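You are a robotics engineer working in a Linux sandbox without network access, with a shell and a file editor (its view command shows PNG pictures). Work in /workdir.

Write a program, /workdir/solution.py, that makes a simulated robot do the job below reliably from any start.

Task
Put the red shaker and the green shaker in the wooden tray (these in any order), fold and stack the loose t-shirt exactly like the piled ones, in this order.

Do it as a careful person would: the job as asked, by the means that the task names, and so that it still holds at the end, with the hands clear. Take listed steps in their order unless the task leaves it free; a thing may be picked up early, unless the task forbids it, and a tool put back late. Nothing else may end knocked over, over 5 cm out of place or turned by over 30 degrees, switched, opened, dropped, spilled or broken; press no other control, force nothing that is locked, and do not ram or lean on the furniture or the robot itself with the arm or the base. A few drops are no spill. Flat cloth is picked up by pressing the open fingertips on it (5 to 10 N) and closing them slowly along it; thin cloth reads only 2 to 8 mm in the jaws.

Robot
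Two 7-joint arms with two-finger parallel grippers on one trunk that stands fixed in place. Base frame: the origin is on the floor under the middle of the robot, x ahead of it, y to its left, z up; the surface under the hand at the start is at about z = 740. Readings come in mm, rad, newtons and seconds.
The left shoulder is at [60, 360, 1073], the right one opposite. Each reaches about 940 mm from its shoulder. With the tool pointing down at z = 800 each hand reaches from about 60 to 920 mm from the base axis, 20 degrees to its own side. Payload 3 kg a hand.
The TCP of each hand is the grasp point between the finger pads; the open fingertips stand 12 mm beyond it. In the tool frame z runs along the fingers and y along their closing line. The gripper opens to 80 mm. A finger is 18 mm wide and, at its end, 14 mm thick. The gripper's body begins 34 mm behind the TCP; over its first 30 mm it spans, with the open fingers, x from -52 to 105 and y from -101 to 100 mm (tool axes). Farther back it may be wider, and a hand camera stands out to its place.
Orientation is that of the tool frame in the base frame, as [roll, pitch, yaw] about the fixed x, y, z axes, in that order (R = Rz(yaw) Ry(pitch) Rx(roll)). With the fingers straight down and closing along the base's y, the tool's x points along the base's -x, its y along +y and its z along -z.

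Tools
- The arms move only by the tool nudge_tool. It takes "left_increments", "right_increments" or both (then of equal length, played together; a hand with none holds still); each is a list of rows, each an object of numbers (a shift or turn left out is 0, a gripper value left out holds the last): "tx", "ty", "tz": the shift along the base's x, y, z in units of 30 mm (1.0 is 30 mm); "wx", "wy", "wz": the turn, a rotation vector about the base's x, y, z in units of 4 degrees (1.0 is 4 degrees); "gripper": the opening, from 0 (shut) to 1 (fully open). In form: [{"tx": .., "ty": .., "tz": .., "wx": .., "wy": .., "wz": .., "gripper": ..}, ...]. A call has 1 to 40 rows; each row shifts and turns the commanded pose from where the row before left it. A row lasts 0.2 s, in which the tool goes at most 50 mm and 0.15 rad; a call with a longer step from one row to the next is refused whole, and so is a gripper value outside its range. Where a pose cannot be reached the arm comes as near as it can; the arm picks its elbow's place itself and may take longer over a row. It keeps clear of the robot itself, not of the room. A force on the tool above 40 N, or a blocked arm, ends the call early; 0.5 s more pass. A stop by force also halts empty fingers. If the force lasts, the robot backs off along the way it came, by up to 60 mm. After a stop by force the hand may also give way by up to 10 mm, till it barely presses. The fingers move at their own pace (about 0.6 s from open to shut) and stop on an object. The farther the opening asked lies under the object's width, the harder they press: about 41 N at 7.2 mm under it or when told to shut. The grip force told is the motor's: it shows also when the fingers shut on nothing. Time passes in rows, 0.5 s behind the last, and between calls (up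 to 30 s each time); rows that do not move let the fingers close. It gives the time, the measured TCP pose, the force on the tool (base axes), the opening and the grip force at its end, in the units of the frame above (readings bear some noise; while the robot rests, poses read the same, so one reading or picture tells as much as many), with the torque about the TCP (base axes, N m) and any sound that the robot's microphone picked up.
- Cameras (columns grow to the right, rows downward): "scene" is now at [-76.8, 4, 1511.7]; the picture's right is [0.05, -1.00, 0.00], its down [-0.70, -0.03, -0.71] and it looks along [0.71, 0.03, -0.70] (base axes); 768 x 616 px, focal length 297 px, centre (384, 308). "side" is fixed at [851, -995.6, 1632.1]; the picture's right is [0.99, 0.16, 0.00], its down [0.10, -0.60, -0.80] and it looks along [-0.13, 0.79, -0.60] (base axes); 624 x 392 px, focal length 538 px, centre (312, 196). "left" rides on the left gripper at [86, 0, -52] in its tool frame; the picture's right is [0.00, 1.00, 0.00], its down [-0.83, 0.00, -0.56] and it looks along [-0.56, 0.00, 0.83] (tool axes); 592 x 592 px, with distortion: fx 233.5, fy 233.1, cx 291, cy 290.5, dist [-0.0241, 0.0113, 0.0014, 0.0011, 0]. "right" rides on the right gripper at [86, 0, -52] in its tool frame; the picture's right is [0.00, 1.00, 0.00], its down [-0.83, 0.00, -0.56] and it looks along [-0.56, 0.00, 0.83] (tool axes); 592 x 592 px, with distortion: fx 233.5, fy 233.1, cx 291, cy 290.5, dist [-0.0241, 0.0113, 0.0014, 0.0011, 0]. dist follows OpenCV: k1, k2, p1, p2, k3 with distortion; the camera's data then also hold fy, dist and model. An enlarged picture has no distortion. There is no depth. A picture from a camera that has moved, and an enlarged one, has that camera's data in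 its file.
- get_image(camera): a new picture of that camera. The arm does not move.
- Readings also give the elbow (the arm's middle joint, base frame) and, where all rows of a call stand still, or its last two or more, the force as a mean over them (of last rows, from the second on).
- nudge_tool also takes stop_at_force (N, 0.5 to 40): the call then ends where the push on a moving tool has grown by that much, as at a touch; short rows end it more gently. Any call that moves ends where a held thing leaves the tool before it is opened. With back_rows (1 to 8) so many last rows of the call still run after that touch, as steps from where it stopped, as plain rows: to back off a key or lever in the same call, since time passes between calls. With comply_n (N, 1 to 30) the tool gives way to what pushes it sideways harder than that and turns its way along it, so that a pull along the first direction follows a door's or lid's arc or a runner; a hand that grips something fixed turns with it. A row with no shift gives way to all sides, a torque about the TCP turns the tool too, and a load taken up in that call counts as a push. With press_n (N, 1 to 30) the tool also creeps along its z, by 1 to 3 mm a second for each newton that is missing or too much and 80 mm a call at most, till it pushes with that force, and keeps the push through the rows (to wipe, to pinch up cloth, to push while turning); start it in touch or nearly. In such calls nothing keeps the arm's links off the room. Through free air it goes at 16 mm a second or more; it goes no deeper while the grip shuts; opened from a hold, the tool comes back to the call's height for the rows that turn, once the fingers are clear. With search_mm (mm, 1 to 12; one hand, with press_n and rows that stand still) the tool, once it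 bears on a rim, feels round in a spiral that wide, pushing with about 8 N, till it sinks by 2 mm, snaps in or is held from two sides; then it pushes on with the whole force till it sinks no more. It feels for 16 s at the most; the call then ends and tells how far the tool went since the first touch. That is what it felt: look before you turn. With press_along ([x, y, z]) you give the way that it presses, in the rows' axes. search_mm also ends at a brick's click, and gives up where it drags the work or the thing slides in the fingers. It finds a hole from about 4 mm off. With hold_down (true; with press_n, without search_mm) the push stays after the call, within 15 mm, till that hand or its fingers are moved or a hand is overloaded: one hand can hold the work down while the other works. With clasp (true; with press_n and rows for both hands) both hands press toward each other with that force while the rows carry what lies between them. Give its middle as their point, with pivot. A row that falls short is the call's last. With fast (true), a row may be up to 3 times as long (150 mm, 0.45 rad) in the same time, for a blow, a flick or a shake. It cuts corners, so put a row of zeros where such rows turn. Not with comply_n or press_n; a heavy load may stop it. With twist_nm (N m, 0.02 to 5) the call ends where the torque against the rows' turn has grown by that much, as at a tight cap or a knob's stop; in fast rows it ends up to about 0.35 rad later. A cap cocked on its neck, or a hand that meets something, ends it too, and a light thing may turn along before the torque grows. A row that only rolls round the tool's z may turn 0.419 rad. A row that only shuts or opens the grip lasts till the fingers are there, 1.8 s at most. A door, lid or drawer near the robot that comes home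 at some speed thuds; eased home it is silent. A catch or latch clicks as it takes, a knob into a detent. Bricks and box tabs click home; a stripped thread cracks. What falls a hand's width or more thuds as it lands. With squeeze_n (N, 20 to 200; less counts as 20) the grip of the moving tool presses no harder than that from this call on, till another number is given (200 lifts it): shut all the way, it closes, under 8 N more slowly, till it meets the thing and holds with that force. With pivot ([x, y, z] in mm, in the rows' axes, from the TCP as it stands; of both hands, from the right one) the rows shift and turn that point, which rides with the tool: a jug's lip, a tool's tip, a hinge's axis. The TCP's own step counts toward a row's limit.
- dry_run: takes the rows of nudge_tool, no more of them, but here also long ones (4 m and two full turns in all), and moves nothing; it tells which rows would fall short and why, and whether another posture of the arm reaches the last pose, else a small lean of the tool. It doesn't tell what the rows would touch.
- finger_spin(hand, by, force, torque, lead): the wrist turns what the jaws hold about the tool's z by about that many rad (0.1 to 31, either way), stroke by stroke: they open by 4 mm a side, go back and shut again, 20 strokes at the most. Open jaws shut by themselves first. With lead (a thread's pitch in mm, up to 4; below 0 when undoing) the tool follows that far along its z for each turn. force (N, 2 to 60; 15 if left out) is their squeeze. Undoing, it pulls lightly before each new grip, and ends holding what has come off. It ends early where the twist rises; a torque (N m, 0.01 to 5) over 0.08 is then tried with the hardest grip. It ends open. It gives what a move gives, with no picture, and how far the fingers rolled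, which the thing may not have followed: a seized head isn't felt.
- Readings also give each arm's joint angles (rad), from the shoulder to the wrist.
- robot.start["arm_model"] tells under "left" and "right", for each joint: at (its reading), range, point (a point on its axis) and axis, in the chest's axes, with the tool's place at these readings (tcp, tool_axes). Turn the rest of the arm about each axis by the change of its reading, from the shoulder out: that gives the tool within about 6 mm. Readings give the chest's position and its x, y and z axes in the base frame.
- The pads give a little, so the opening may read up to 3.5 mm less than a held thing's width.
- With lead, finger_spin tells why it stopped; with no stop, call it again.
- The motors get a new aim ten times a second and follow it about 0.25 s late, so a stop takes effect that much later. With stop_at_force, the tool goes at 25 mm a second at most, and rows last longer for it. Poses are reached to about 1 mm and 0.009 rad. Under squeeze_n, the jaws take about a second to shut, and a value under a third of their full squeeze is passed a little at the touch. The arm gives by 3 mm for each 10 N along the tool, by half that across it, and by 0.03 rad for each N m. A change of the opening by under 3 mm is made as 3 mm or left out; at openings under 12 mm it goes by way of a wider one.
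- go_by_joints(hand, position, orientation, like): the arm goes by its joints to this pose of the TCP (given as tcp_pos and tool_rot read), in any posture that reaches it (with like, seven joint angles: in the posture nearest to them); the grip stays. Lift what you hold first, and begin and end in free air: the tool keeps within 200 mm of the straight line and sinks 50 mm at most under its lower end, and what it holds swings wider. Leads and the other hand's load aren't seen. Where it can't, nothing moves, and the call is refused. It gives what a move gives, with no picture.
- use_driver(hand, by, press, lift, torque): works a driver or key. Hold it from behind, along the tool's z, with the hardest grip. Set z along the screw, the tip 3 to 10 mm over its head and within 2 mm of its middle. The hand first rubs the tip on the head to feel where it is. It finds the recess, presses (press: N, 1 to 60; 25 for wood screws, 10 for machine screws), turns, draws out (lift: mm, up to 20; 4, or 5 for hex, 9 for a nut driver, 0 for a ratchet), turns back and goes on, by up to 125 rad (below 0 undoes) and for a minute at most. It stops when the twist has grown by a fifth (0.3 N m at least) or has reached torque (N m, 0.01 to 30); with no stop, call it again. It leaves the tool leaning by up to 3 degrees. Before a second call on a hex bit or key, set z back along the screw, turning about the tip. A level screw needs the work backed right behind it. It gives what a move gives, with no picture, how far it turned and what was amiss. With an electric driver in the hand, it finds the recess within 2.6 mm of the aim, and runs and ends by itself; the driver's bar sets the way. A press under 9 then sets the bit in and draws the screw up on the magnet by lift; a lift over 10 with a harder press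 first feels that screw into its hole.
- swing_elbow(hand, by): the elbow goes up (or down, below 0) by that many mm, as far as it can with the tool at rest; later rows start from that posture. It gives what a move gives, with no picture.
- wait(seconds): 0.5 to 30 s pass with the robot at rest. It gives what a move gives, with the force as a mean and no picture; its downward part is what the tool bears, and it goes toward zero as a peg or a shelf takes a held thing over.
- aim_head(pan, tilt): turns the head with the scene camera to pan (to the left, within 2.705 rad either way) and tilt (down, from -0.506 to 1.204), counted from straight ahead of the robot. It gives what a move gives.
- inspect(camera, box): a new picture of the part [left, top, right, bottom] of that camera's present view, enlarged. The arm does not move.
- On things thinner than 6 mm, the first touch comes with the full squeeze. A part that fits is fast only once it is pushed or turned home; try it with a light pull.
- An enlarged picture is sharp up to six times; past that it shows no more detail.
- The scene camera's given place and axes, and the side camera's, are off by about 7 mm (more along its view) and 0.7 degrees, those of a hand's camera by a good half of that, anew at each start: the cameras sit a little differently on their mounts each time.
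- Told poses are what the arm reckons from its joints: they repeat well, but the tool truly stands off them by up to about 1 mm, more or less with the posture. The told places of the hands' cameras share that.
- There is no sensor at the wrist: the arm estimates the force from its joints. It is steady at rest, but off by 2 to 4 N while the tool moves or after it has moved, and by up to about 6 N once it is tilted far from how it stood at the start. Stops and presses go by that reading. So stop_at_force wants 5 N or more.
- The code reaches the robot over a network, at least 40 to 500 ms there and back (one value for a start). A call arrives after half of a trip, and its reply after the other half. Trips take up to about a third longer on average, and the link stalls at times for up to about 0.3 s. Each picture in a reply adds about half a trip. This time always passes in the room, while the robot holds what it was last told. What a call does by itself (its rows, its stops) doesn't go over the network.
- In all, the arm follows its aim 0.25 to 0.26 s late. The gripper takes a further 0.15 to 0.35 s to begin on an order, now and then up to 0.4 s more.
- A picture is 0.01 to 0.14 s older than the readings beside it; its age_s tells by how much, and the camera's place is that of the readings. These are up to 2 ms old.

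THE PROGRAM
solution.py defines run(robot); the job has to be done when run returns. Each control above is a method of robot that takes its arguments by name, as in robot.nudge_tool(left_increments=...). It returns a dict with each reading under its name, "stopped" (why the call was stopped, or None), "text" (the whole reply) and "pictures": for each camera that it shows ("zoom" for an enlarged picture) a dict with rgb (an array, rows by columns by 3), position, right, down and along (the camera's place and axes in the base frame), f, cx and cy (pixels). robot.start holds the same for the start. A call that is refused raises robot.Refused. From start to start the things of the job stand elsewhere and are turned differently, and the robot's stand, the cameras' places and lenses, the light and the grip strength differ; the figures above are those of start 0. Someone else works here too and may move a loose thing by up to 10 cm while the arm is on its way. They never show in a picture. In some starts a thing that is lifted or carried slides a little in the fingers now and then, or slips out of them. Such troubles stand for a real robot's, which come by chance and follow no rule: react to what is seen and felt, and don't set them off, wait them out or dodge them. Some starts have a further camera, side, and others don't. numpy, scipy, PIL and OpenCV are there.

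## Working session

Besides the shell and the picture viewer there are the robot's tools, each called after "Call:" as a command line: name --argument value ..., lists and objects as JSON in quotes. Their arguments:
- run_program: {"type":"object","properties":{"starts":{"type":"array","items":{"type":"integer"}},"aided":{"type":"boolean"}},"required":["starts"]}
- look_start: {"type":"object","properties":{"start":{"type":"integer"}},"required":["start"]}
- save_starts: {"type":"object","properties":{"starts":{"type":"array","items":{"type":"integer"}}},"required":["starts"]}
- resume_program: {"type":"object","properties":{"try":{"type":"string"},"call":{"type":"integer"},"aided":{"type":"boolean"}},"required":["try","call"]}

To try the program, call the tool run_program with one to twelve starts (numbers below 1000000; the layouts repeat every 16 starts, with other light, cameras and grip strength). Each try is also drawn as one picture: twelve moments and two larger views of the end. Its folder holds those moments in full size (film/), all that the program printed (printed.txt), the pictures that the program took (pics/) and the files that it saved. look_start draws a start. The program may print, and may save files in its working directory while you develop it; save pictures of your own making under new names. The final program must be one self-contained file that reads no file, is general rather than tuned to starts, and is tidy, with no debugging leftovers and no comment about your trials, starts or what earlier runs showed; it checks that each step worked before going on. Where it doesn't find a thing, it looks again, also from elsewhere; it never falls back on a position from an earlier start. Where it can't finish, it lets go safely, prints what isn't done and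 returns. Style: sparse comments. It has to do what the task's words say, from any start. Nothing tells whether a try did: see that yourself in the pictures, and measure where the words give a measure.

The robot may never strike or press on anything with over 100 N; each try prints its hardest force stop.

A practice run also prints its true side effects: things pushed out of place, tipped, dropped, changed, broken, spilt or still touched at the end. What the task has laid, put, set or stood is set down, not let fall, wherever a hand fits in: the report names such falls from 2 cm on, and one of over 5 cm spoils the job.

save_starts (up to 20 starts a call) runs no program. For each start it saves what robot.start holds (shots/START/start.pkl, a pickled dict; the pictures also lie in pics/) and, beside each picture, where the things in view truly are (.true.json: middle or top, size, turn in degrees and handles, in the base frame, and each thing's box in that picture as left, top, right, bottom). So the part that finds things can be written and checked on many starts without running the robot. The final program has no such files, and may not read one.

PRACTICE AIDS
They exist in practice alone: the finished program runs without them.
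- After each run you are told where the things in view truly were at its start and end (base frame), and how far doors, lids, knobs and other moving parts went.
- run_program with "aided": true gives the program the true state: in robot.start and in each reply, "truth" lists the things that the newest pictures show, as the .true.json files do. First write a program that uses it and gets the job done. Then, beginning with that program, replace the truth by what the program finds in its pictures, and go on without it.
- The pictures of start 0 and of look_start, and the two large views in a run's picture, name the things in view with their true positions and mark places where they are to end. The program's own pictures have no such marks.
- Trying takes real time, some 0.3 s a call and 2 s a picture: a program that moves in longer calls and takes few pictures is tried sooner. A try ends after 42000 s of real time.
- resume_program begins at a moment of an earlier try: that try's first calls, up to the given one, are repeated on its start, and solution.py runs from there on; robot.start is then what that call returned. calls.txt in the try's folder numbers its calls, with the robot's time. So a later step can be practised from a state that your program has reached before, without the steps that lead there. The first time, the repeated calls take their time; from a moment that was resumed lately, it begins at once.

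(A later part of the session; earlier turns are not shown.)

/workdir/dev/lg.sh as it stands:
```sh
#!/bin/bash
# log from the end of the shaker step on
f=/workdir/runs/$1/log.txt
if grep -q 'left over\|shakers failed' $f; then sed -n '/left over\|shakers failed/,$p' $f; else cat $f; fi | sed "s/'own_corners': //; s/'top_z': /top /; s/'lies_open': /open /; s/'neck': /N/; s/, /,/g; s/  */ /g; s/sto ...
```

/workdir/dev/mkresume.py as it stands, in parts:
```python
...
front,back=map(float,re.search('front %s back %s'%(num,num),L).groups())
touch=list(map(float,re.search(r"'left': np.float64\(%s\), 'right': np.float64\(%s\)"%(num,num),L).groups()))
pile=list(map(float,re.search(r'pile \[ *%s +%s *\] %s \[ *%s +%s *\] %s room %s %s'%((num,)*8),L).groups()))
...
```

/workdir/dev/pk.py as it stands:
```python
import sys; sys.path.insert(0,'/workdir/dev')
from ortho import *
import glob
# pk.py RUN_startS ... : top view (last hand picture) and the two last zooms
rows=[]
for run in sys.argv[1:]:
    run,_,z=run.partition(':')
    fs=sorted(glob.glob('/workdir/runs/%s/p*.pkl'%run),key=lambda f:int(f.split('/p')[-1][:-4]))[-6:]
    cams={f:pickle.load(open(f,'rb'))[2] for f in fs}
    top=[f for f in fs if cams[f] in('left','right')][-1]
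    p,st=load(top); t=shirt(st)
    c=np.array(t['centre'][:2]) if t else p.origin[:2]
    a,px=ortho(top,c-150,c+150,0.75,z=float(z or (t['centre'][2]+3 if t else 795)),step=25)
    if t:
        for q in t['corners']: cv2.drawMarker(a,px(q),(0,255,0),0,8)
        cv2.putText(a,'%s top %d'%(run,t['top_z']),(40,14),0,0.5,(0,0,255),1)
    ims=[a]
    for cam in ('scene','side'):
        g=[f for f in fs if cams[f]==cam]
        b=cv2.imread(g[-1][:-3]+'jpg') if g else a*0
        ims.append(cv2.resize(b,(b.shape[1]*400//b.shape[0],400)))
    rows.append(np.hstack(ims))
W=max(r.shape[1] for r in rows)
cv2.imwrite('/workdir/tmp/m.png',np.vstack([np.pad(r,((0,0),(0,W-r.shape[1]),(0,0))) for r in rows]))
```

Call:
run_program --starts '[0,4,15,11,13,2]' --aided true

```text
start 0: the program ran to its end; ended at 381 s after 160 calls; force stops 0; side effects: none; picture: runs/014_start0/film.png
truly, at the start (base frame, mm): red shaker middle [539.0, -12.0, 760.0], turned 141.0 degrees; shaker tray top [905.0, -132.0, 745.0], turned -62.0 degrees; green shaker middle [770.0, -20.0, 760.0], turned 61.0 degrees; yellow t-shirt middle [730.0, 176.0, 766.0], its own corners (two of the hem, then the upper outer ends) [[747.0, 167.0, 741.0], [721.0, 229.0, 741.0], [704.0, 268.0, 745.0], [786.0, 95.0, 741.0]], the middle of its top edge [745.0, 290.0, 741.0], 24% lying open; folded yellow t-shirt middle [599.0, -230.0, 771.0], turned -94.0 degrees; folded yellow t-shirt middle [609.0, -231.0, 750.0], turned -97.0 degrees; pickup ring middle [625.0, -435.0, 744.0], turned -90.0 degrees; tension nut middle [599.0, 599.0, 818.0], turned -90.0 degrees
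truly, at the end (base frame, mm): red shaker middle [889.0, -146.0, 765.0], turned 150.0 degrees; shaker tray top [903.0, -133.0, 745.0], turned -63.0 degrees; green shaker middle [911.0, -103.0, 764.0], turned 128.0 degrees; yellow t-shirt middle [594.0, -232.0, 795.0], its own corners (two of the hem, then the upper outer ends) [[687.0, -167.0, 789.0], [678.0, -270.0, 787.0], [646.0, -208.0, 789.0], [642.0, -280.0, 799.0]], the middle of its top edge [708.0, -243.0, 783.0], 29% lying open; tension nut middle [599.0, 599.0, 818.0], turned -90.0 degrees
truly, parts that move: second window handle turns from 0 (shut) to 90 (open) degrees: 0 at the start, 0 to 0 on the way, 0 at the end

start 4: the program ran to its end; ended at 587 s after 209 calls; force stops 1, the hardest at 97 N; side effects: none; picture: runs/014_start4/film.png
truly, at the start (base frame, mm): red shaker middle [440.0, -247.0, 760.0], turned 49.0 degrees; shaker tray top [828.0, -458.0, 745.0], turned -97.0 degrees; green shaker middle [636.0, -346.0, 760.0], turned 76.0 degrees; yellow t-shirt middle [580.0, -176.0, 766.0], its own corners (two of the hem, then the upper outer ends) [[599.0, -180.0, 741.0], [555.0, -129.0, 741.0], [527.0, -98.0, 745.0], [659.0, -236.0, 741.0]], the middle of its top edge [558.0, -63.0, 741.0], 24% lying open; folded yellow t-shirt middle [506.0, -555.0, 771.0], turned -89.0 degrees; folded yellow t-shirt middle [516.0, -551.0, 750.0], turned -92.0 degrees; pickup ring middle [525.0, -735.0, 744.0], turned -90.0 degrees; tension nut middle [499.0, 299.0, 818.0], turned -90.0 degrees; gold pickup middle [660.0, -735.0, 752.0], turned -90.0 degrees; pickup ring middle [525.0, -820.0, 744.0], turned -90.0 degrees
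truly, at the end (base frame, mm): red shaker middle [808.0, -431.0, 764.0], turned -141.0 degrees; shaker tray top [827.0, -457.0, 745.0], turned -97.0 degrees; green shaker middle [840.0, -476.0, 764.0], turned 78.0 degrees; yellow t-shirt middle [653.0, -152.0, 749.0], its own corners (two of the hem, then the upper outer ends) [[496.0, -85.0, 742.0], [721.0, 81.0, 754.0], [518.0, -47.0, 741.0], [662.0, -295.0, 765.0]], the middle of its top edge [624.0, -285.0, 742.0], 47% lying open; folded yellow t-shirt middle [506.0, -555.0, 771.0], turned -89.0 degrees; scrap tray middle [474.0, 585.0, 755.0], turned -90.0 degrees; folded yellow t-shirt middle [516.0, -551.0, 750.0], turned -92.0 degrees; drum hoop middle [560.0, 385.0, 806.0], turned -90.0 degrees; mesh head middle [549.0, 385.0, 800.0], turned -90.0 degrees; pickup ring middle [525.0, -735.0, 744.0], turned -90.0 degrees
truly, parts that move: second window handle turns from 0 (shut) to 90 (open) degrees: 0 at the start, 0 to 0 on the way, 0 at the end
Trouble('the t-shirt could not be folded neatly')

start 15: the program ran to its end; ended at 480 s after 182 calls; force stops 1, the hardest at 76 N; side effects: none; picture: runs/014_start15/film.png
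truly, at the start (base frame, mm): red shaker middle [491.0, -185.0, 760.0], turned -65.0 degrees; shaker tray top [801.0, -275.0, 745.0], turned -95.0 degrees; green shaker middle [412.0, -153.0, 760.0], turned 4.0 degrees; yellow t-shirt middle [540.0, 32.0, 766.0], its own corners (two of the hem, then the upper outer ends) [[558.0, 26.0, 741.0], [521.0, 82.0, 741.0], [497.0, 116.0, 745.0], [610.0, -38.0, 741.0]], the middle of its top edge [533.0, 146.0, 741.0], 24% lying open; folded yellow t-shirt middle [451.0, -403.0, 771.0], turned -84.0 degrees; folded yellow t-shirt middle [463.0, -394.0, 750.0], turned -87.0 degrees; gold pickup middle [610.0, -585.0, 752.0], turned -90.0 degrees; wooden tray middle [801.0, -275.0, 757.0], turned -95.0 degrees; pickup ring middle [475.0, -585.0, 744.0], turned -90.0 degrees; tension nut middle [449.0, 449.0, 818.0], turned -90.0 degrees
truly, at the end (base frame, mm): red shaker middle [805.0, -241.0, 764.0], turned 77.0 degrees; shaker tray top [801.0, -275.0, 745.0], turned -95.0 degrees; green shaker middle [795.0, -308.0, 764.0], turned -74.0 degrees; yellow t-shirt middle [448.0, -401.0, 795.0], its own corners (two of the hem, then the upper outer ends) [[534.0, -318.0, 788.0], [525.0, -430.0, 791.0], [494.0, -397.0, 792.0], [513.0, -414.0, 803.0]], the middle of its top edge [559.0, -392.0, 783.0], 29% lying open; tension nut middle [449.0, 449.0, 818.0], turned -90.0 degrees; drum hoop middle [510.0, 535.0, 806.0], turned -90.0 degrees; mesh head middle [499.0, 535.0, 800.0], turned -90.0 degrees; scrap tray middle [424.0, 735.0, 755.0], turned -90.0 degrees; pickup ring middle [475.0, -585.0, 744.0], turned -90.0 degrees; pickup ring middle [475.0, -670.0, 744.0], turned -90.0 degrees; folded yellow t-shirt middle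 [451.0, -403.0, 771.0], turned -84.0 degrees; folded yellow t-shirt middle [463.0, -394.0, 750.0], turned -87.0 degrees
truly, parts that move: second window handle turns from 0 (shut) to 90 (open) degrees: 0 at the start, 0 to 0 on the way, 0 at the end

start 11: the program ran to its end; ended at 642 s after 215 calls; force stops 0; side effects: none; picture: runs/014_start11/film.png
truly, at the start (base frame, mm): red shaker middle [626.0, 65.0, 760.0], turned 14.0 degrees; shaker tray top [872.0, -105.0, 745.0], turned -80.0 degrees; green shaker middle [570.0, 212.0, 760.0], turned 118.0 degrees; yellow t-shirt middle [762.0, 241.0, 766.0], its own corners (two of the hem, then the upper outer ends) [[778.0, 232.0, 741.0], [754.0, 294.0, 741.0], [737.0, 333.0, 745.0], [815.0, 158.0, 741.0]], the middle of its top edge [779.0, 355.0, 741.0], 24% lying open; folded yellow t-shirt middle [599.0, -105.0, 771.0], turned -85.0 degrees; folded yellow t-shirt middle [611.0, -97.0, 750.0], turned -87.0 degrees; tension nut middle [599.0, 749.0, 818.0], turned -90.0 degrees
truly, at the end (base frame, mm): red shaker middle [886.0, -73.0, 764.0], turned 95.0 degrees; shaker tray top [872.0, -105.0, 745.0], turned -80.0 degrees; green shaker middle [865.0, -116.0, 764.0], turned 97.0 degrees; yellow t-shirt middle [590.0, 242.0, 746.0], its own corners (two of the hem, then the upper outer ends) [[738.0, 428.0, 755.0], [464.0, 488.0, 742.0], [621.0, 197.0, 741.0], [767.0, 106.0, 756.0]], the middle of its top edge [533.0, 55.0, 746.0], 75% lying open; tension nut middle [599.0, 749.0, 818.0], turned -90.0 degrees
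truly, parts that move: second window handle turns from 0 (shut) to 90 (open) degrees: 0 at the start, 0 to 0 on the way, 0 at the end
Trouble('the t-shirt could not be folded neatly')

start 13: the program ran to its end; ended at 968 s after 512 calls; force stops 0; side effects: none; picture: runs/014_start13/film.png
truly, at the start (base frame, mm): red shaker middle [475.0, -177.0, 760.0], turned 157.0 degrees; shaker tray top [761.0, -417.0, 745.0], turned -113.0 degrees; green shaker middle [648.0, -272.0, 760.0], turned -179.0 degrees; yellow t-shirt middle [596.0, -41.0, 766.0], its own corners (two of the hem, then the upper outer ends) [[612.0, -49.0, 741.0], [585.0, 12.0, 741.0], [567.0, 50.0, 745.0], [654.0, -120.0, 741.0]], the middle of its top edge [607.0, 74.0, 741.0], 24% lying open; folded yellow t-shirt middle [499.0, -447.0, 771.0], turned -94.0 degrees; folded yellow t-shirt middle [509.0, -448.0, 750.0], turned -97.0 degrees; pickup ring middle [525.0, -635.0, 744.0], turned -90.0 degrees; tension nut middle [499.0, 399.0, 818.0], turned -90.0 degrees; wooden tray middle [761.0, -417.0, 757.0], turned -113.0 degrees; gold pickup middle [660.0, -635.0, 752.0], turned -90.0 degrees; pickup ring middle [525.0, -720.0, 744.0], turned -90.0 degrees
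truly, at the end (base frame, mm): red shaker middle [817.0, -409.0, 764.0], turned 102.0 degrees; shaker tray top [790.0, -431.0, 745.0], turned -111.0 degrees; green shaker middle [791.0, -460.0, 764.0], turned 129.0 degrees; yellow t-shirt middle [618.0, -51.0, 748.0], its own corners (two of the hem, then the upper outer ends) [[608.0, -249.0, 742.0], [554.0, -241.0, 742.0], [443.0, -8.0, 746.0], [599.0, 59.0, 746.0]], the middle of its top edge [655.0, 109.0, 744.0], 66% lying open; tension nut middle [499.0, 399.0, 818.0], turned -90.0 degrees; drum hoop middle [560.0, 485.0, 806.0], turned -90.0 degrees; mesh head middle [549.0, 485.0, 800.0], turned -90.0 degrees; scrap tray middle [474.0, 685.0, 755.0], turned -90.0 degrees; folded yellow t-shirt middle [499.0, -447.0, 771.0], turned -94.0 degrees; pickup ring middle [525.0, -635.0, 744.0], turned -90.0 degrees; folded yellow t-shirt middle [509.0, -448.0, 750.0], turned -97.0 degrees; pickup ring middle [525.0, -720.0, 744.0], turned -90.0 degrees
Trouble('the t-shirt could not be folded neatly')

start 2: the program ran to its end; ended at 515 s after 196 calls; force stops 0; side effects: none; picture: runs/014_start2/film.png
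truly, at the start (base frame, mm): red shaker middle [563.0, 45.0, 760.0], turned -14.0 degrees; shaker tray top [855.0, -146.0, 745.0], turned -122.0 degrees; green shaker middle [845.0, 221.0, 760.0], turned 94.0 degrees; yellow t-shirt middle [656.0, 278.0, 766.0], its own corners (two of the hem, then the upper outer ends) [[674.0, 275.0, 741.0], [632.0, 326.0, 741.0], [604.0, 358.0, 745.0], [733.0, 216.0, 741.0]], the middle of its top edge [637.0, 392.0, 741.0], 24% lying open; folded yellow t-shirt middle [600.0, -149.0, 771.0], turned -90.0 degrees; folded yellow t-shirt middle [610.0, -147.0, 750.0], turned -93.0 degrees; pickup ring middle [625.0, -335.0, 744.0], turned -90.0 degrees; gold pickup middle [760.0, -335.0, 752.0], turned -90.0 degrees; wooden tray middle [855.0, -146.0, 757.0], turned -122.0 degrees; tension nut middle [599.0, 698.0, 818.0], turned -90.0 degrees; pickup ring middle [625.0, -420.0, 744.0], turned -90.0 degrees; black pickup middle [760.0, -420.0, 752.0], turned -90.0 degrees
truly, at the end (base frame, mm): red shaker middle [881.0, -113.0, 764.0], turned 109.0 degrees; shaker tray top [855.0, -146.0, 745.0], turned -122.0 degrees; green shaker middle [844.0, -164.0, 764.0], turned 120.0 degrees; yellow t-shirt middle [527.0, 121.0, 762.0], its own corners (two of the hem, then the upper outer ends) [[561.0, 287.0, 742.0], [488.0, 173.0, 744.0], [538.0, 155.0, 741.0], [455.0, 99.0, 744.0]], the middle of its top edge [530.0, 43.0, 742.0], 26% lying open; tension nut middle [599.0, 698.0, 818.0], turned -90.0 degrees
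truly, parts that move: second window handle turns from 0 (shut) to 90 (open) degrees: 0 at the start, 0 to 0 on the way, 0 at the end
```

```bash
cd /workdir; dev/lg.sh 014_start0 230 | grep -v 'travel\|follow' | sed 's/np.float64//g; s/array//g'
```

```text
[105.7|349] left over []
[105.7|349] variant {'rounds': 7,'accept': True}
[111.6|367] p21 left {top 813,[[747,167,741],[721,229,741],[704,268,745],[786,95,741]],open 0.24,N[745,290,741]}
[120.9|394] p22 right {top 813,[[747,167,741],[721,229,741],[704,268,745],[786,95,741]],open 0.24,N[745,290,741]}
[125.0|406] p23 scene {top 813,[[747,167,741],[721,229,741],[704,268,745],[786,95,741]],open 0.24,N[745,290,741]}
[125.0|407] pile [ 596.7 -228.5] -0.07804308470932259 [100.59 89.63] 34.0 room -132.36984588577116 586.6468059936415 mark [-55.79 0.46]
[125.0|409] p24 scene {top 813,[[747,167,741],[721,229,741],[704,268,745],[786,95,741]],open 0.24,N[745,290,741]}
[125.0|409] fit any score 315 origin [696.18 65.98] angle 94 matched 0.19 area 40
[130.9|426] p25 left {top 813,[[747,167,741],[721,229,741],[704,268,745],[786,95,741]],open 0.24,N[745,290,741]}
[130.9|427] tips [([812., 71.]),([729., 76.]),([644.,137.]),([625.,221.]),([709.,314.]),([776.,283.])] shoulders 0
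[136.5|506] down l[797. 87. 756.] o50.0 f0 F[-1.3 0.1 3.3]
[140.2|642] shut l[798. 88. 756.] o5.2 f41 F[ 0.5 -0.5 6.7]
[155.4|1104] p26 scene {top 788,[[678,77,744],[601,180,741],[603,291,741],[617,-107,755]],open 0.32,N[604,101,770]}
[155.4|1104] ends [([ 607.,-120.]),([576.,-87.]),([ 671.,-109.]),([677., 65.]),([678., 95.]),([697.,204.]),([536.,208.]),([660.,264.]),([618.,300.])]
[164.2|1177] down l[617. 286. 760.] o40.0 f0 F[0. 1.2 1.7] r[ 615. -102. 759.] o45.9 f0 F[1.2 0.1 1.5]
[170.9|1467] shut l[618. 286. 755.] o2.6 f41 F[-1.1 1.1 6.9] r[ 615. -101. 756.] o6.3 f20 F[1.1 0.6 7. ]
[176.0|1657] taut 386.90950505321763 -> 436.90950505321763 l[ 432. 380. 1120.] o2.6 f41 F[ 2.2 -2.5 1.4] r[ 431. -57. 1119.] o6.3 f20 F[-0.3 2.4 -0.1]
[194.2|2095] p27 scene {top 783,[[553,-68,743],[506,233,752],[766,377,744],[792,-64,761]],open 0.64,N[715,163,763]}
[194.2|2095] fit any score 842 origin [522.97 84.85] angle 9 matched 0.52 area 99
[194.2|2095] side 1 [ 0. 0.95 0.96 -0.04 381.01] True
[194.2|2095] side -1 [ 0. 0.99 0.99 -0.02 383.96] True
[200.5|2117] p28 left {top 783,[[553,-68,743],[506,233,752],[766,377,744],[792,-64,761]],open 0.64,N[715,163,763]}
[200.5|2117] tips [([793.,-91.]),([762.,-87.]),([557.,-67.]),([784.,382.]),([795., 73.]),([512.,232.])] shoulders 0
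[206.8|2210] down l[780. -70. 758.] o50.0 f0 F[-0.4 1.2 1.9]
[211.0|2368] shut l[782. -70. 757.] o5.2 f41 F[-1.1 3.2 7.6]
[226.5|2813] p29 scene {top 787,[[563,96,742],[698,298,742],[618,248,748],[606,-73,777]],open 0.36,N[589,80,742]}
[226.5|2814] ends [([ 651.,-112.]),([559.,-74.]),([528., 70.]),([531.,161.]),([554.,239.]),([735.,256.]),([642.,284.]),([705.,302.])]
[234.5|2870] down l[700. 289. 759.] o40.0 f0 F[-0.4 -0.4 0.9] r[636. -99. 761.] o46.2 f0 F[-0.1 -0.3 4.3]
[236.8|2971] shut l[701. 288. 755.] o2.2 f41 F[-1.3 -0.5 7. ] r[636. -98. 760.] o5.2 f42 F[-0.4 0.8 7.1]
[241.3|3153] taut 392.08147497844527 -> 442.08147497844527 l[ 430. 384. 1120.] o2.2 f41 F[ 0.9 -0.4 -0.2] r[ 431. -58. 1119.] o5.2 f41 F[2.1 1.5 1.2]
[252.4|3393] p30 scene {top 776,[[589,145,754],[771,377,753],[479,240,749],[751,-28,759]],open 0.63,N[570,-2,742]}
[252.4|3393] fit any score 907 origin [884.33 272.88] angle 222 matched 0.55 area 102
[252.4|3393] side 1 [ 0.98 0. 0. 0. 381.29] False
[252.4|3393] side -1 [ 0.98 0.31 0.99 0.01 381.8 ] False
[261.8|3438] down l[785. 367. 758.] o30.0 f0 F[1. 0.1 1.9] r[538. 73. 756.] o26.3 f0 F[ 0.9 -0.2 1.6]
[264.6|3508] shut l[786. 367. 754.] o1.9 f41 F[ 1. -0.2 6.9] r[540. 74. 755.] o2.2 f32 F[ 1.6 -2.3 6.5]
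[269.3|3624] stretched 383.4515044202857 -> 395.4515044202857 {'right': 26.0,'left': 30} l[ 732. 353. 1117.] o1.9 f41 F[0.7 0.1 1.8] r[ 732. -43. 1115.] o2.2 f32 F[0.9 0.7 1.7]
[269.3|3628] p31 scene {top 1120,[[790,294,886],[732,354,1103],[712,39,956],[771,-1,789]],open 0.19,N[735,-74,1032]}
[269.3|3629] fit hanging score 711 origin [993.84 345.67] angle -86 matched 0.51 area 85
[269.3|3629] hanging print 0 holds [[2.0,113.0],[396.0,82.0]] beyond 33 low edge [ 81.67 -115.88 -140.13]
[281.6|3876] p32 scene {top 778,[[728,313,753],[457,336,745],[595,45,741],[799,-30,752]],open 0.78,N[544,-77,742]}
[281.6|3876] fit any score 1013 origin [629.4 333.81] angle 258 matched 0.61 area 120
[281.6|3876] side 1 [ 1. 0.9 0.85 0.08 387.55] True
[281.6|3876] side -1 [ 0.51 1. 0.63 0.09 381.67] True
[290.5|3919] down l[701. 310. 758.] o44.0 f0 F[-0.7 0.6 0.9] r[629. -70. 757.] o26.3 f0 F[0.4 1. 1.4]
[294.9|4058] shut l[702. 310. 755.] o3.0 f41 F[0.9 0. 7. ] r[629. -70. 755.] o3.0 f35 F[1. 0.5 6.9]
[299.2|4176] stretched 387.30464684060564 -> 399.30464684060564 {'right': 26.0,'left': 44} l[ 717. 354. 1101.] o3.0 f41 F[ 0.2 0.2 -0.5] r[ 718. -45. 1100.] o3.0 f34 F[1.4 1. 1.3]
[299.2|4180] p33 scene {top 1104,[[725,361,1081],[693,346,841],[730,21,768],[749,34,945]],open 0.16,N[719,-67,1016]}
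[299.2|4180] fit hanging score 1281 origin [978.59 355.26] angle -84 matched 0.85 area 113
[299.2|4180] hanging print 562 [265.75 -14.58] holds [[12.0,112.0],[410.0,73.0]] beyond 34 low edge [-164.26 -155.14 -143.22]
[313.3|4421] p34 scene {top 763,[[662,354,742],[570,356,742],[666,25,742],[508,35,755]],open 0.51,N[576,-66,742]}
[313.3|4421] fit strip score 1286 origin [575.91 360.76] angle -89 matched 0.96 area 76
[313.3|4421] widths [(10,(-92.0),(105.0)),(65,(-92.0),(94.0)),(120,(-90.0),(86.0)),(175,(-87.0),(84.0)),(230,(-86.0),(84.0)),(285,
[319.5|4440] p35 left {top 763,[[662,354,742],[570,356,742],[666,25,742],[508,35,755]],open 0.51,N[576,-66,742]}
[334.1|4515] down l[640. 158. 762.] o54.0 f0 F[2.5 0.4 0.4] r[513. 157. 762.] o54.0 f0 F[ 2.7 -0.5 2.3]
[343.5|4840] shut l[638. 157. 759.] o6.7 f16 F[1.8 1.1 9.7] r[516. 158. 759.] o7.4 f17 F[ 2.9 -2.1 10.4]
[343.5|4840] stacking drag 50 span 122.13952715863705 {'left': 54,'right': 54}
[349.7|5070] over pile l[ 762. -174. 989.] o6.3 f13 F[-1.3 -0.5 -1.6] r[ 757. -307. 988.] o7.0 f15 F[-0.6 2.9 0.8]
[353.3|5250] on pile l[ 512. -156. 812.] o6.3 f14 F[ 2.5 -0.1 -0.6] r[ 502. -288. 810.] o7.0 f15 F[3.4 1.8 3. ]
[367.7|5384] p38 right {top 815,[[687,-167,789],[678,-270,787],[646,-208,789],[642,-280,799]],open 0.29,N[708,-243,783]}
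[376.7|5414] p39 right {top 815,[[687,-167,789],[678,-270,787],[646,-208,789],[642,-280,799]],open 0.29,N[708,-243,783]}
[380.7|5428] p40 scene {top 815,[[687,-167,789],[678,-270,787],[646,-208,789],[642,-280,799]],open 0.29,N[708,-243,783]}
[380.7|5430] stack [ 3.87 -1.87] 0.01 [5.11 2.8 ] height 26.0 mark [-38.49 -12.42] [ 17.3 -12.88] beyond 21 [18. 20. 20. 16. 3. 9. 14. 15. 16. 17. 15. 10. 18. 19. 19. 20.]
[380.7|5430] pushed back 0.0
[380.7|5430] done
[380.7|5430] [{'name': 'yellow t-shirt','centre': [594.0,-232.0,795.0],'corners': [[482.0,-303.0,799.0],[687.0,-338.0,779.0],[707.0,-146.0,798.0],[500.0,-141.0,801.0]],top 815.0}]
```

```bash
cd /workdir && python3 dev/pk.py 014_start0 014_start15; for s in 4 15; do grep -n 'force\|told' runs/014_start$s/log.txt | grep -v 'as was asked' | cut -c1-330 | head; done
```

```text
67:[189.1|1424] left told [ 514.95 -328.01  843.15   -1.57    0.11   -0.17] off [-0.85  1.81 -6.95  0.   -0.01 -0.01]  []
88:[264.6|3133] left told [ 514.95 -328.01  843.15   -1.57    0.11   -0.17] off [-0.35  2.01 -7.15  0.01  0.    0.  ]  []
89:[270.2|3151] left told [ 330.  600. 1120.    0.    0.    0.] off [-1.4   2.1  -6.3  -0.    0.   -0.01]  []
96:[282.0|3312] left told [556.56  83.8  759.2   -1.66  -0.    -0.  ] off [ 0.84 -1.2  -4.3  -0.   -0.    0.  ] stopped in row 5 (right hand): the force on the tool passed its limit at 97 N (the readings are from after the []
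97:[282.0|3312] right told [ 520.17 -335.87  759.5     1.48    0.      0.  ] off [-0.37  0.17 -7.2   0.    0.   -0.  ] stopped in row 5 (right hand): the force on the tool passed its limit at 97 N (the readings are from after the []
113:[328.0|4438] left told [ 515.08 -272.43  825.68   -1.57    0.1    -0.15] off [-0.68 -0.47 -6.78  0.   -0.    0.  ]  []
114:[329.5|4492] left told [ 514.95 -328.01  773.15   -1.57    0.11   -0.17] off [-0.25 -0.29 -6.25  0.    0.    0.  ]  []
115:[331.9|4557] left told [ 514.95 -328.01  843.15   -1.57    0.11   -0.17] off [-0.75 -0.49 -6.15  0.    0.    0.  ]  []
116:[337.7|4584] left told [ 330.  600. 1120.    0.    0.    0.] off [-0.8 -0.6 -6.6 -0.  -0.   0. ]  []
138:[401.8|5904] left told [371.4  139.   831.2   -1.57  -0.     0.  ] off [-2.    1.6  -6.6   0.01 -0.01 -0.  ]  []
114:[319.4|4472] left told [515.06 147.24 759.4   -1.64  -0.    -0.  ] off [ 1.14 -0.34 -4.6   0.    0.   -0.01] stopped in row 5 (right hand): the force on the tool passed its limit at 76 N (the readings are from after the []
115:[319.4|4472] right told [ 488.15 -269.36  759.6     1.51    0.      0.  ] off [-0.55  0.36 -7.1   0.   -0.    0.  ] stopped in row 5 (right hand): the force on the tool passed its limit at 76 N (the readings are from after the []
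156:[443.0|6971] left told [ 606.25 -317.39  993.53   -1.45    0.13   -0.47] off [-1.95  1.09 -6.83 -0.01 -0.01 -0.  ]  []
161:[450.6|7277] left told [ 321.75 -346.75  883.81   -1.45    0.38   -0.31] off [-0.95  1.65 -6.51 -0.01 -0.   -0.  ]  []
```

View /workdir/tmp/m.png

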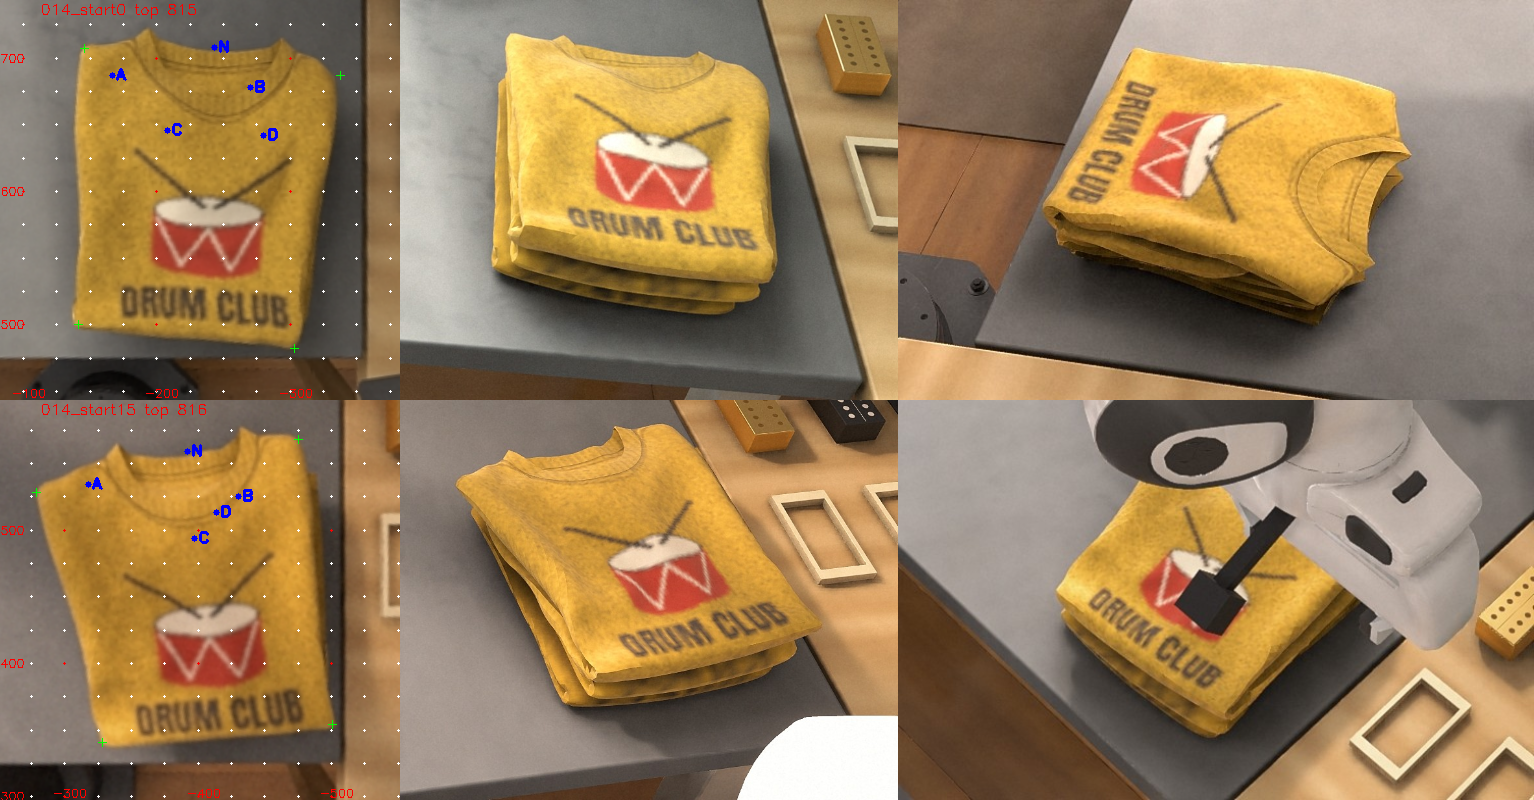

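```bash
cd /workdir && sed -n 86,101p runs/014_start4/log.txt | cut -c1-260 | sed 's/array//g; s/  */ /g'; echo; sed -n 108,118p runs/014_start15/log.txt | cut -c1-260| sed 's/array//g; s/  */ /g'; grep -n ' 28[0-3]\.[0-9]\| 27[6-9]\.[0-9]' runs/014_start4/calls.txt | cut -c1-400
```

```text
[248.4|2506] down l[723. 25. 758.] o49.6 f0 F[ 1.2 -1.2 1.2]
[252.6|2678] shut l[724. 24. 757.] o4.0 f43 F[-0.3 -1.1 7.5]
[264.6|3133] left told [ 514.95 -328.01 843.15 -1.57 0.11 -0.17] off [-0.35 2.01 -7.15 0.01 0. 0. ] []
[270.2|3151] left told [ 330. 600. 1120. 0. 0. 0.] off [-1.4 2.1 -6.3 -0. 0. -0.01] []
[270.2|3154] p31 scene {'top_z': 788, 'own_corners': [[551, 98, 742], [603, -50, 764], [513, -355, 747], [512, 35, 754]], 'lies_open': 0.29, 'neck': [501, -124, 742]}
[270.2|3154] follow [ 502.81 -555.27 -0.01] 2.8006277835340874
[270.2|3154] ends [([ 513., -355.]), ([ 551., -330.]), ([474., -86.]), ([624., -52.]), ([466., 3.]), ([562., 97.])]
[273.9|3165] travel left [556.56 83.8 912.2 -1.66 -0. -0. ] [ 0.23 0.29 0.29 2.15 -0.12 0.72 -1.07] [ 0.04 -0.5 -0.3 -0. -0. 0. ]
[276.3|3172] travel right [ 520.17 -335.87 912.5 1.48 0. 0. ] [-0.01 0.01 0.07 2.52 -0.01 0.6 -1.43] [ 0.13 0.37 -0.5 0. 0. -0.01]
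[279.2|3219] down l[557. 84. 760.] o39.7 f0 F[ 0.5 -0.1 -1.5] r[ 520. -336. 760.] o46.6 f0 F[-0.5 0.1 -0.1]
[282.0|3312] left told [556.56 83.8 759.2 -1.66 -0. -0. ] off [ 0.84 -1.2 -4.3 -0. -0. 0. ] stopped in row 5 (right hand): the force on the tool passed its limit at 97 N (the readings are from after the []
[282.0|3312] right told [ 520.17 -335.87 759.5 1.48 0. 0. ] off [-0.37 0.17 -7.2 0. 0. -0. ] stopped in row 5 (right hand): the force on the tool passed its limit at 97 N (the readings are from after the []
[282.0|3312] shut l[557. 83. 755.] o3.0 f44 F[1.2 0.3 0.7] r[ 520. -336. 752.] o25.0 f0 F[-1.1 0.4 0.5]
[288.8|3605] p32 scene {'top_z': 1148, 'own_corners': [[400, -442, 761], [444, -595, 851], [306, -601, 1116], [329, -546, 721]], 'lies_open': 0.13, 'neck': [304, -598, 914]}
[288.8|3605] follow [ 469.8 -605.06 4.64] 106.2944295420147
[293.8|3815] travel right [ 472.44 -142.36 1036.14 3.46 0.4 0.2 ] [ 0.72 -0.37 -0.27 2.71 -0.27 0.35 -2.78] [ 0.16 -0.34 0.76 0. -0. 0. ]

[308.3|4366] p34 scene {'top_z': 802, 'own_corners': [[522, 27, 765], [526, 153, 742], [465, 106, 741], [500, -259, 765]], 'lies_open': 0.39, 'neck': [495, -87, 744]}
[308.3|4366] follow [ 449.01 -401.65 0.08] 2.036999877238089
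[308.3|4366] ends [([ 479., -287.]), ([ 537., -241.]), ([ 550., -177.]), ([ 432., -141.]), ([426., -78.]), ([413., -65.]), ([614., 37.]), ([392., 49.]), ([520., 160.])]
[312.1|4375] travel left [515.06 147.24 912.4 -1.64 -0. -0. ] [ 0.42 0.11 0.02 2.38 0. 0.64 -1.2 ] [ 0.24 0.86 0.1 0. 0. -0. ]
[314.3|4382] travel right [ 488.15 -269.36 912.6 1.51 0. 0. ] [ 0.18 -0.05 0.03 2.6 0. 0.59 -1.3 ] [-0.05 0.06 0.2 0. 0. -0. ]
[316.4|4396] down l[515. 148. 760.] o40.4 f0 F[ 0.2 -1.2 0.1] r[ 488. -269. 760.] o45.8 f0 F[-0.1 -0.6 1. ]
[319.4|4472] left told [515.06 147.24 759.4 -1.64 -0. -0. ] off [ 1.14 -0.34 -4.6 0. 0. -0.01] stopped in row 5 (right hand): the force on the tool passed its limit at 76 N (the readings are from after the []
[319.4|4472] right told [ 488.15 -269.36 759.6 1.51 0. 0. ] off [-0.55 0.36 -7.1 0. -0. 0. ] stopped in row 5 (right hand): the force on the tool passed its limit at 76 N (the readings are from after the []
[319.4|4472] shut l[516. 147. 755.] o3.0 f37 F[ 0.3 -1. 1.6] r[ 488. -269. 752.] o7.4 f9 F[ 0.1 -1.3 1.3]
[326.0|4674] taut 416.79840279454606 -> 466.79840279454606 l[ 369. 278. 1122.] o3.0 f37 F[ 0.8 -2.8 0.4] r[ 371. -189. 1122.] o7.3 f9 F[ 0.8 -0.1 0.9]
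[336.4|4881] p35 scene {'top_z': 774, 'own_corners': [[535, 64, 742], [708, 268, 742], [407, 103, 748], [736, -202, 741]], 'lies_open': 0.6, 'neck': [553, -115, 742]}
107:107 276.3 s go_by_joints
108:108 279.2 s nudge_tool
109:109 282.0 s nudge_tool
```

```bash
cd /workdir && head -5 runs/014_start4/calls.txt | cut -c1-300; ls runs/014_start4 | grep -v '^p[0-9]'; cat runs/014_start4/printed.txt | head
```

```text
1 4.4 s nudge_tool
2 4.9 s inspect
3 6.8 s aim_head
4 7.2 s get_image
5 8.0 s inspect
bare.png
calls.txt
film
film.png
log.txt
pics
printed.txt
solution.py
Trouble('the t-shirt could not be folded neatly')
```

```bash
cd /workdir; ls; ls dev src; wc -l src/*; cat dev/lg.sh
```

```text
__pycache__
dev
pics
runs
shots
solution.py
src
start0
tmp
dev:
build.sh
cs.py
e1.py
e2.py
e3.py
e4.py
e5.py
e6.py
e7.py
e8.py
e9.py
lg.sh
lib0.py
mkresume.py
mock.py
mockr.py
mont.py
o1.py
ortho.py
pk.py
r1.py
r2.py
stages.py
state.py
t1.py
t_cal.py
t_col.py
t_edge.py
t_fit.py
t_map.py
t_pile.py
t_sh.py
trails.py
truth.py
x.py
xlib.py

src:
a2_calib.py
a_core.py
b_shakers.py
c_bench.py
d_shape.py
e_cloth.py
f_shirt.py
z_dev.py
  108 src/a2_calib.py
  347 src/a_core.py
  109 src/b_shakers.py
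  266 src/c_bench.py
  179 src/d_shape.py
  241 src/e_cloth.py
  306 src/f_shirt.py
   33 src/z_dev.py
 1589 total
#!/bin/bash
# log from the end of the shaker step on
f=/workdir/runs/$1/log.txt
if grep -q 'left over\|shakers failed' $f; then sed -n '/left over\|shakers failed/,$p' $f; else cat $f; fi | sed "s/'own_corners': //; s/'top_z': /top /; s/'lies_open': /open /; s/'neck': /N/; s/, /,/g; s/  */ /g; s/stopped in row.*as was asked.*/TOUCH/" | grep -v 'side {\|side None\|TOUCH' | cut -c1-${2:-200}
```

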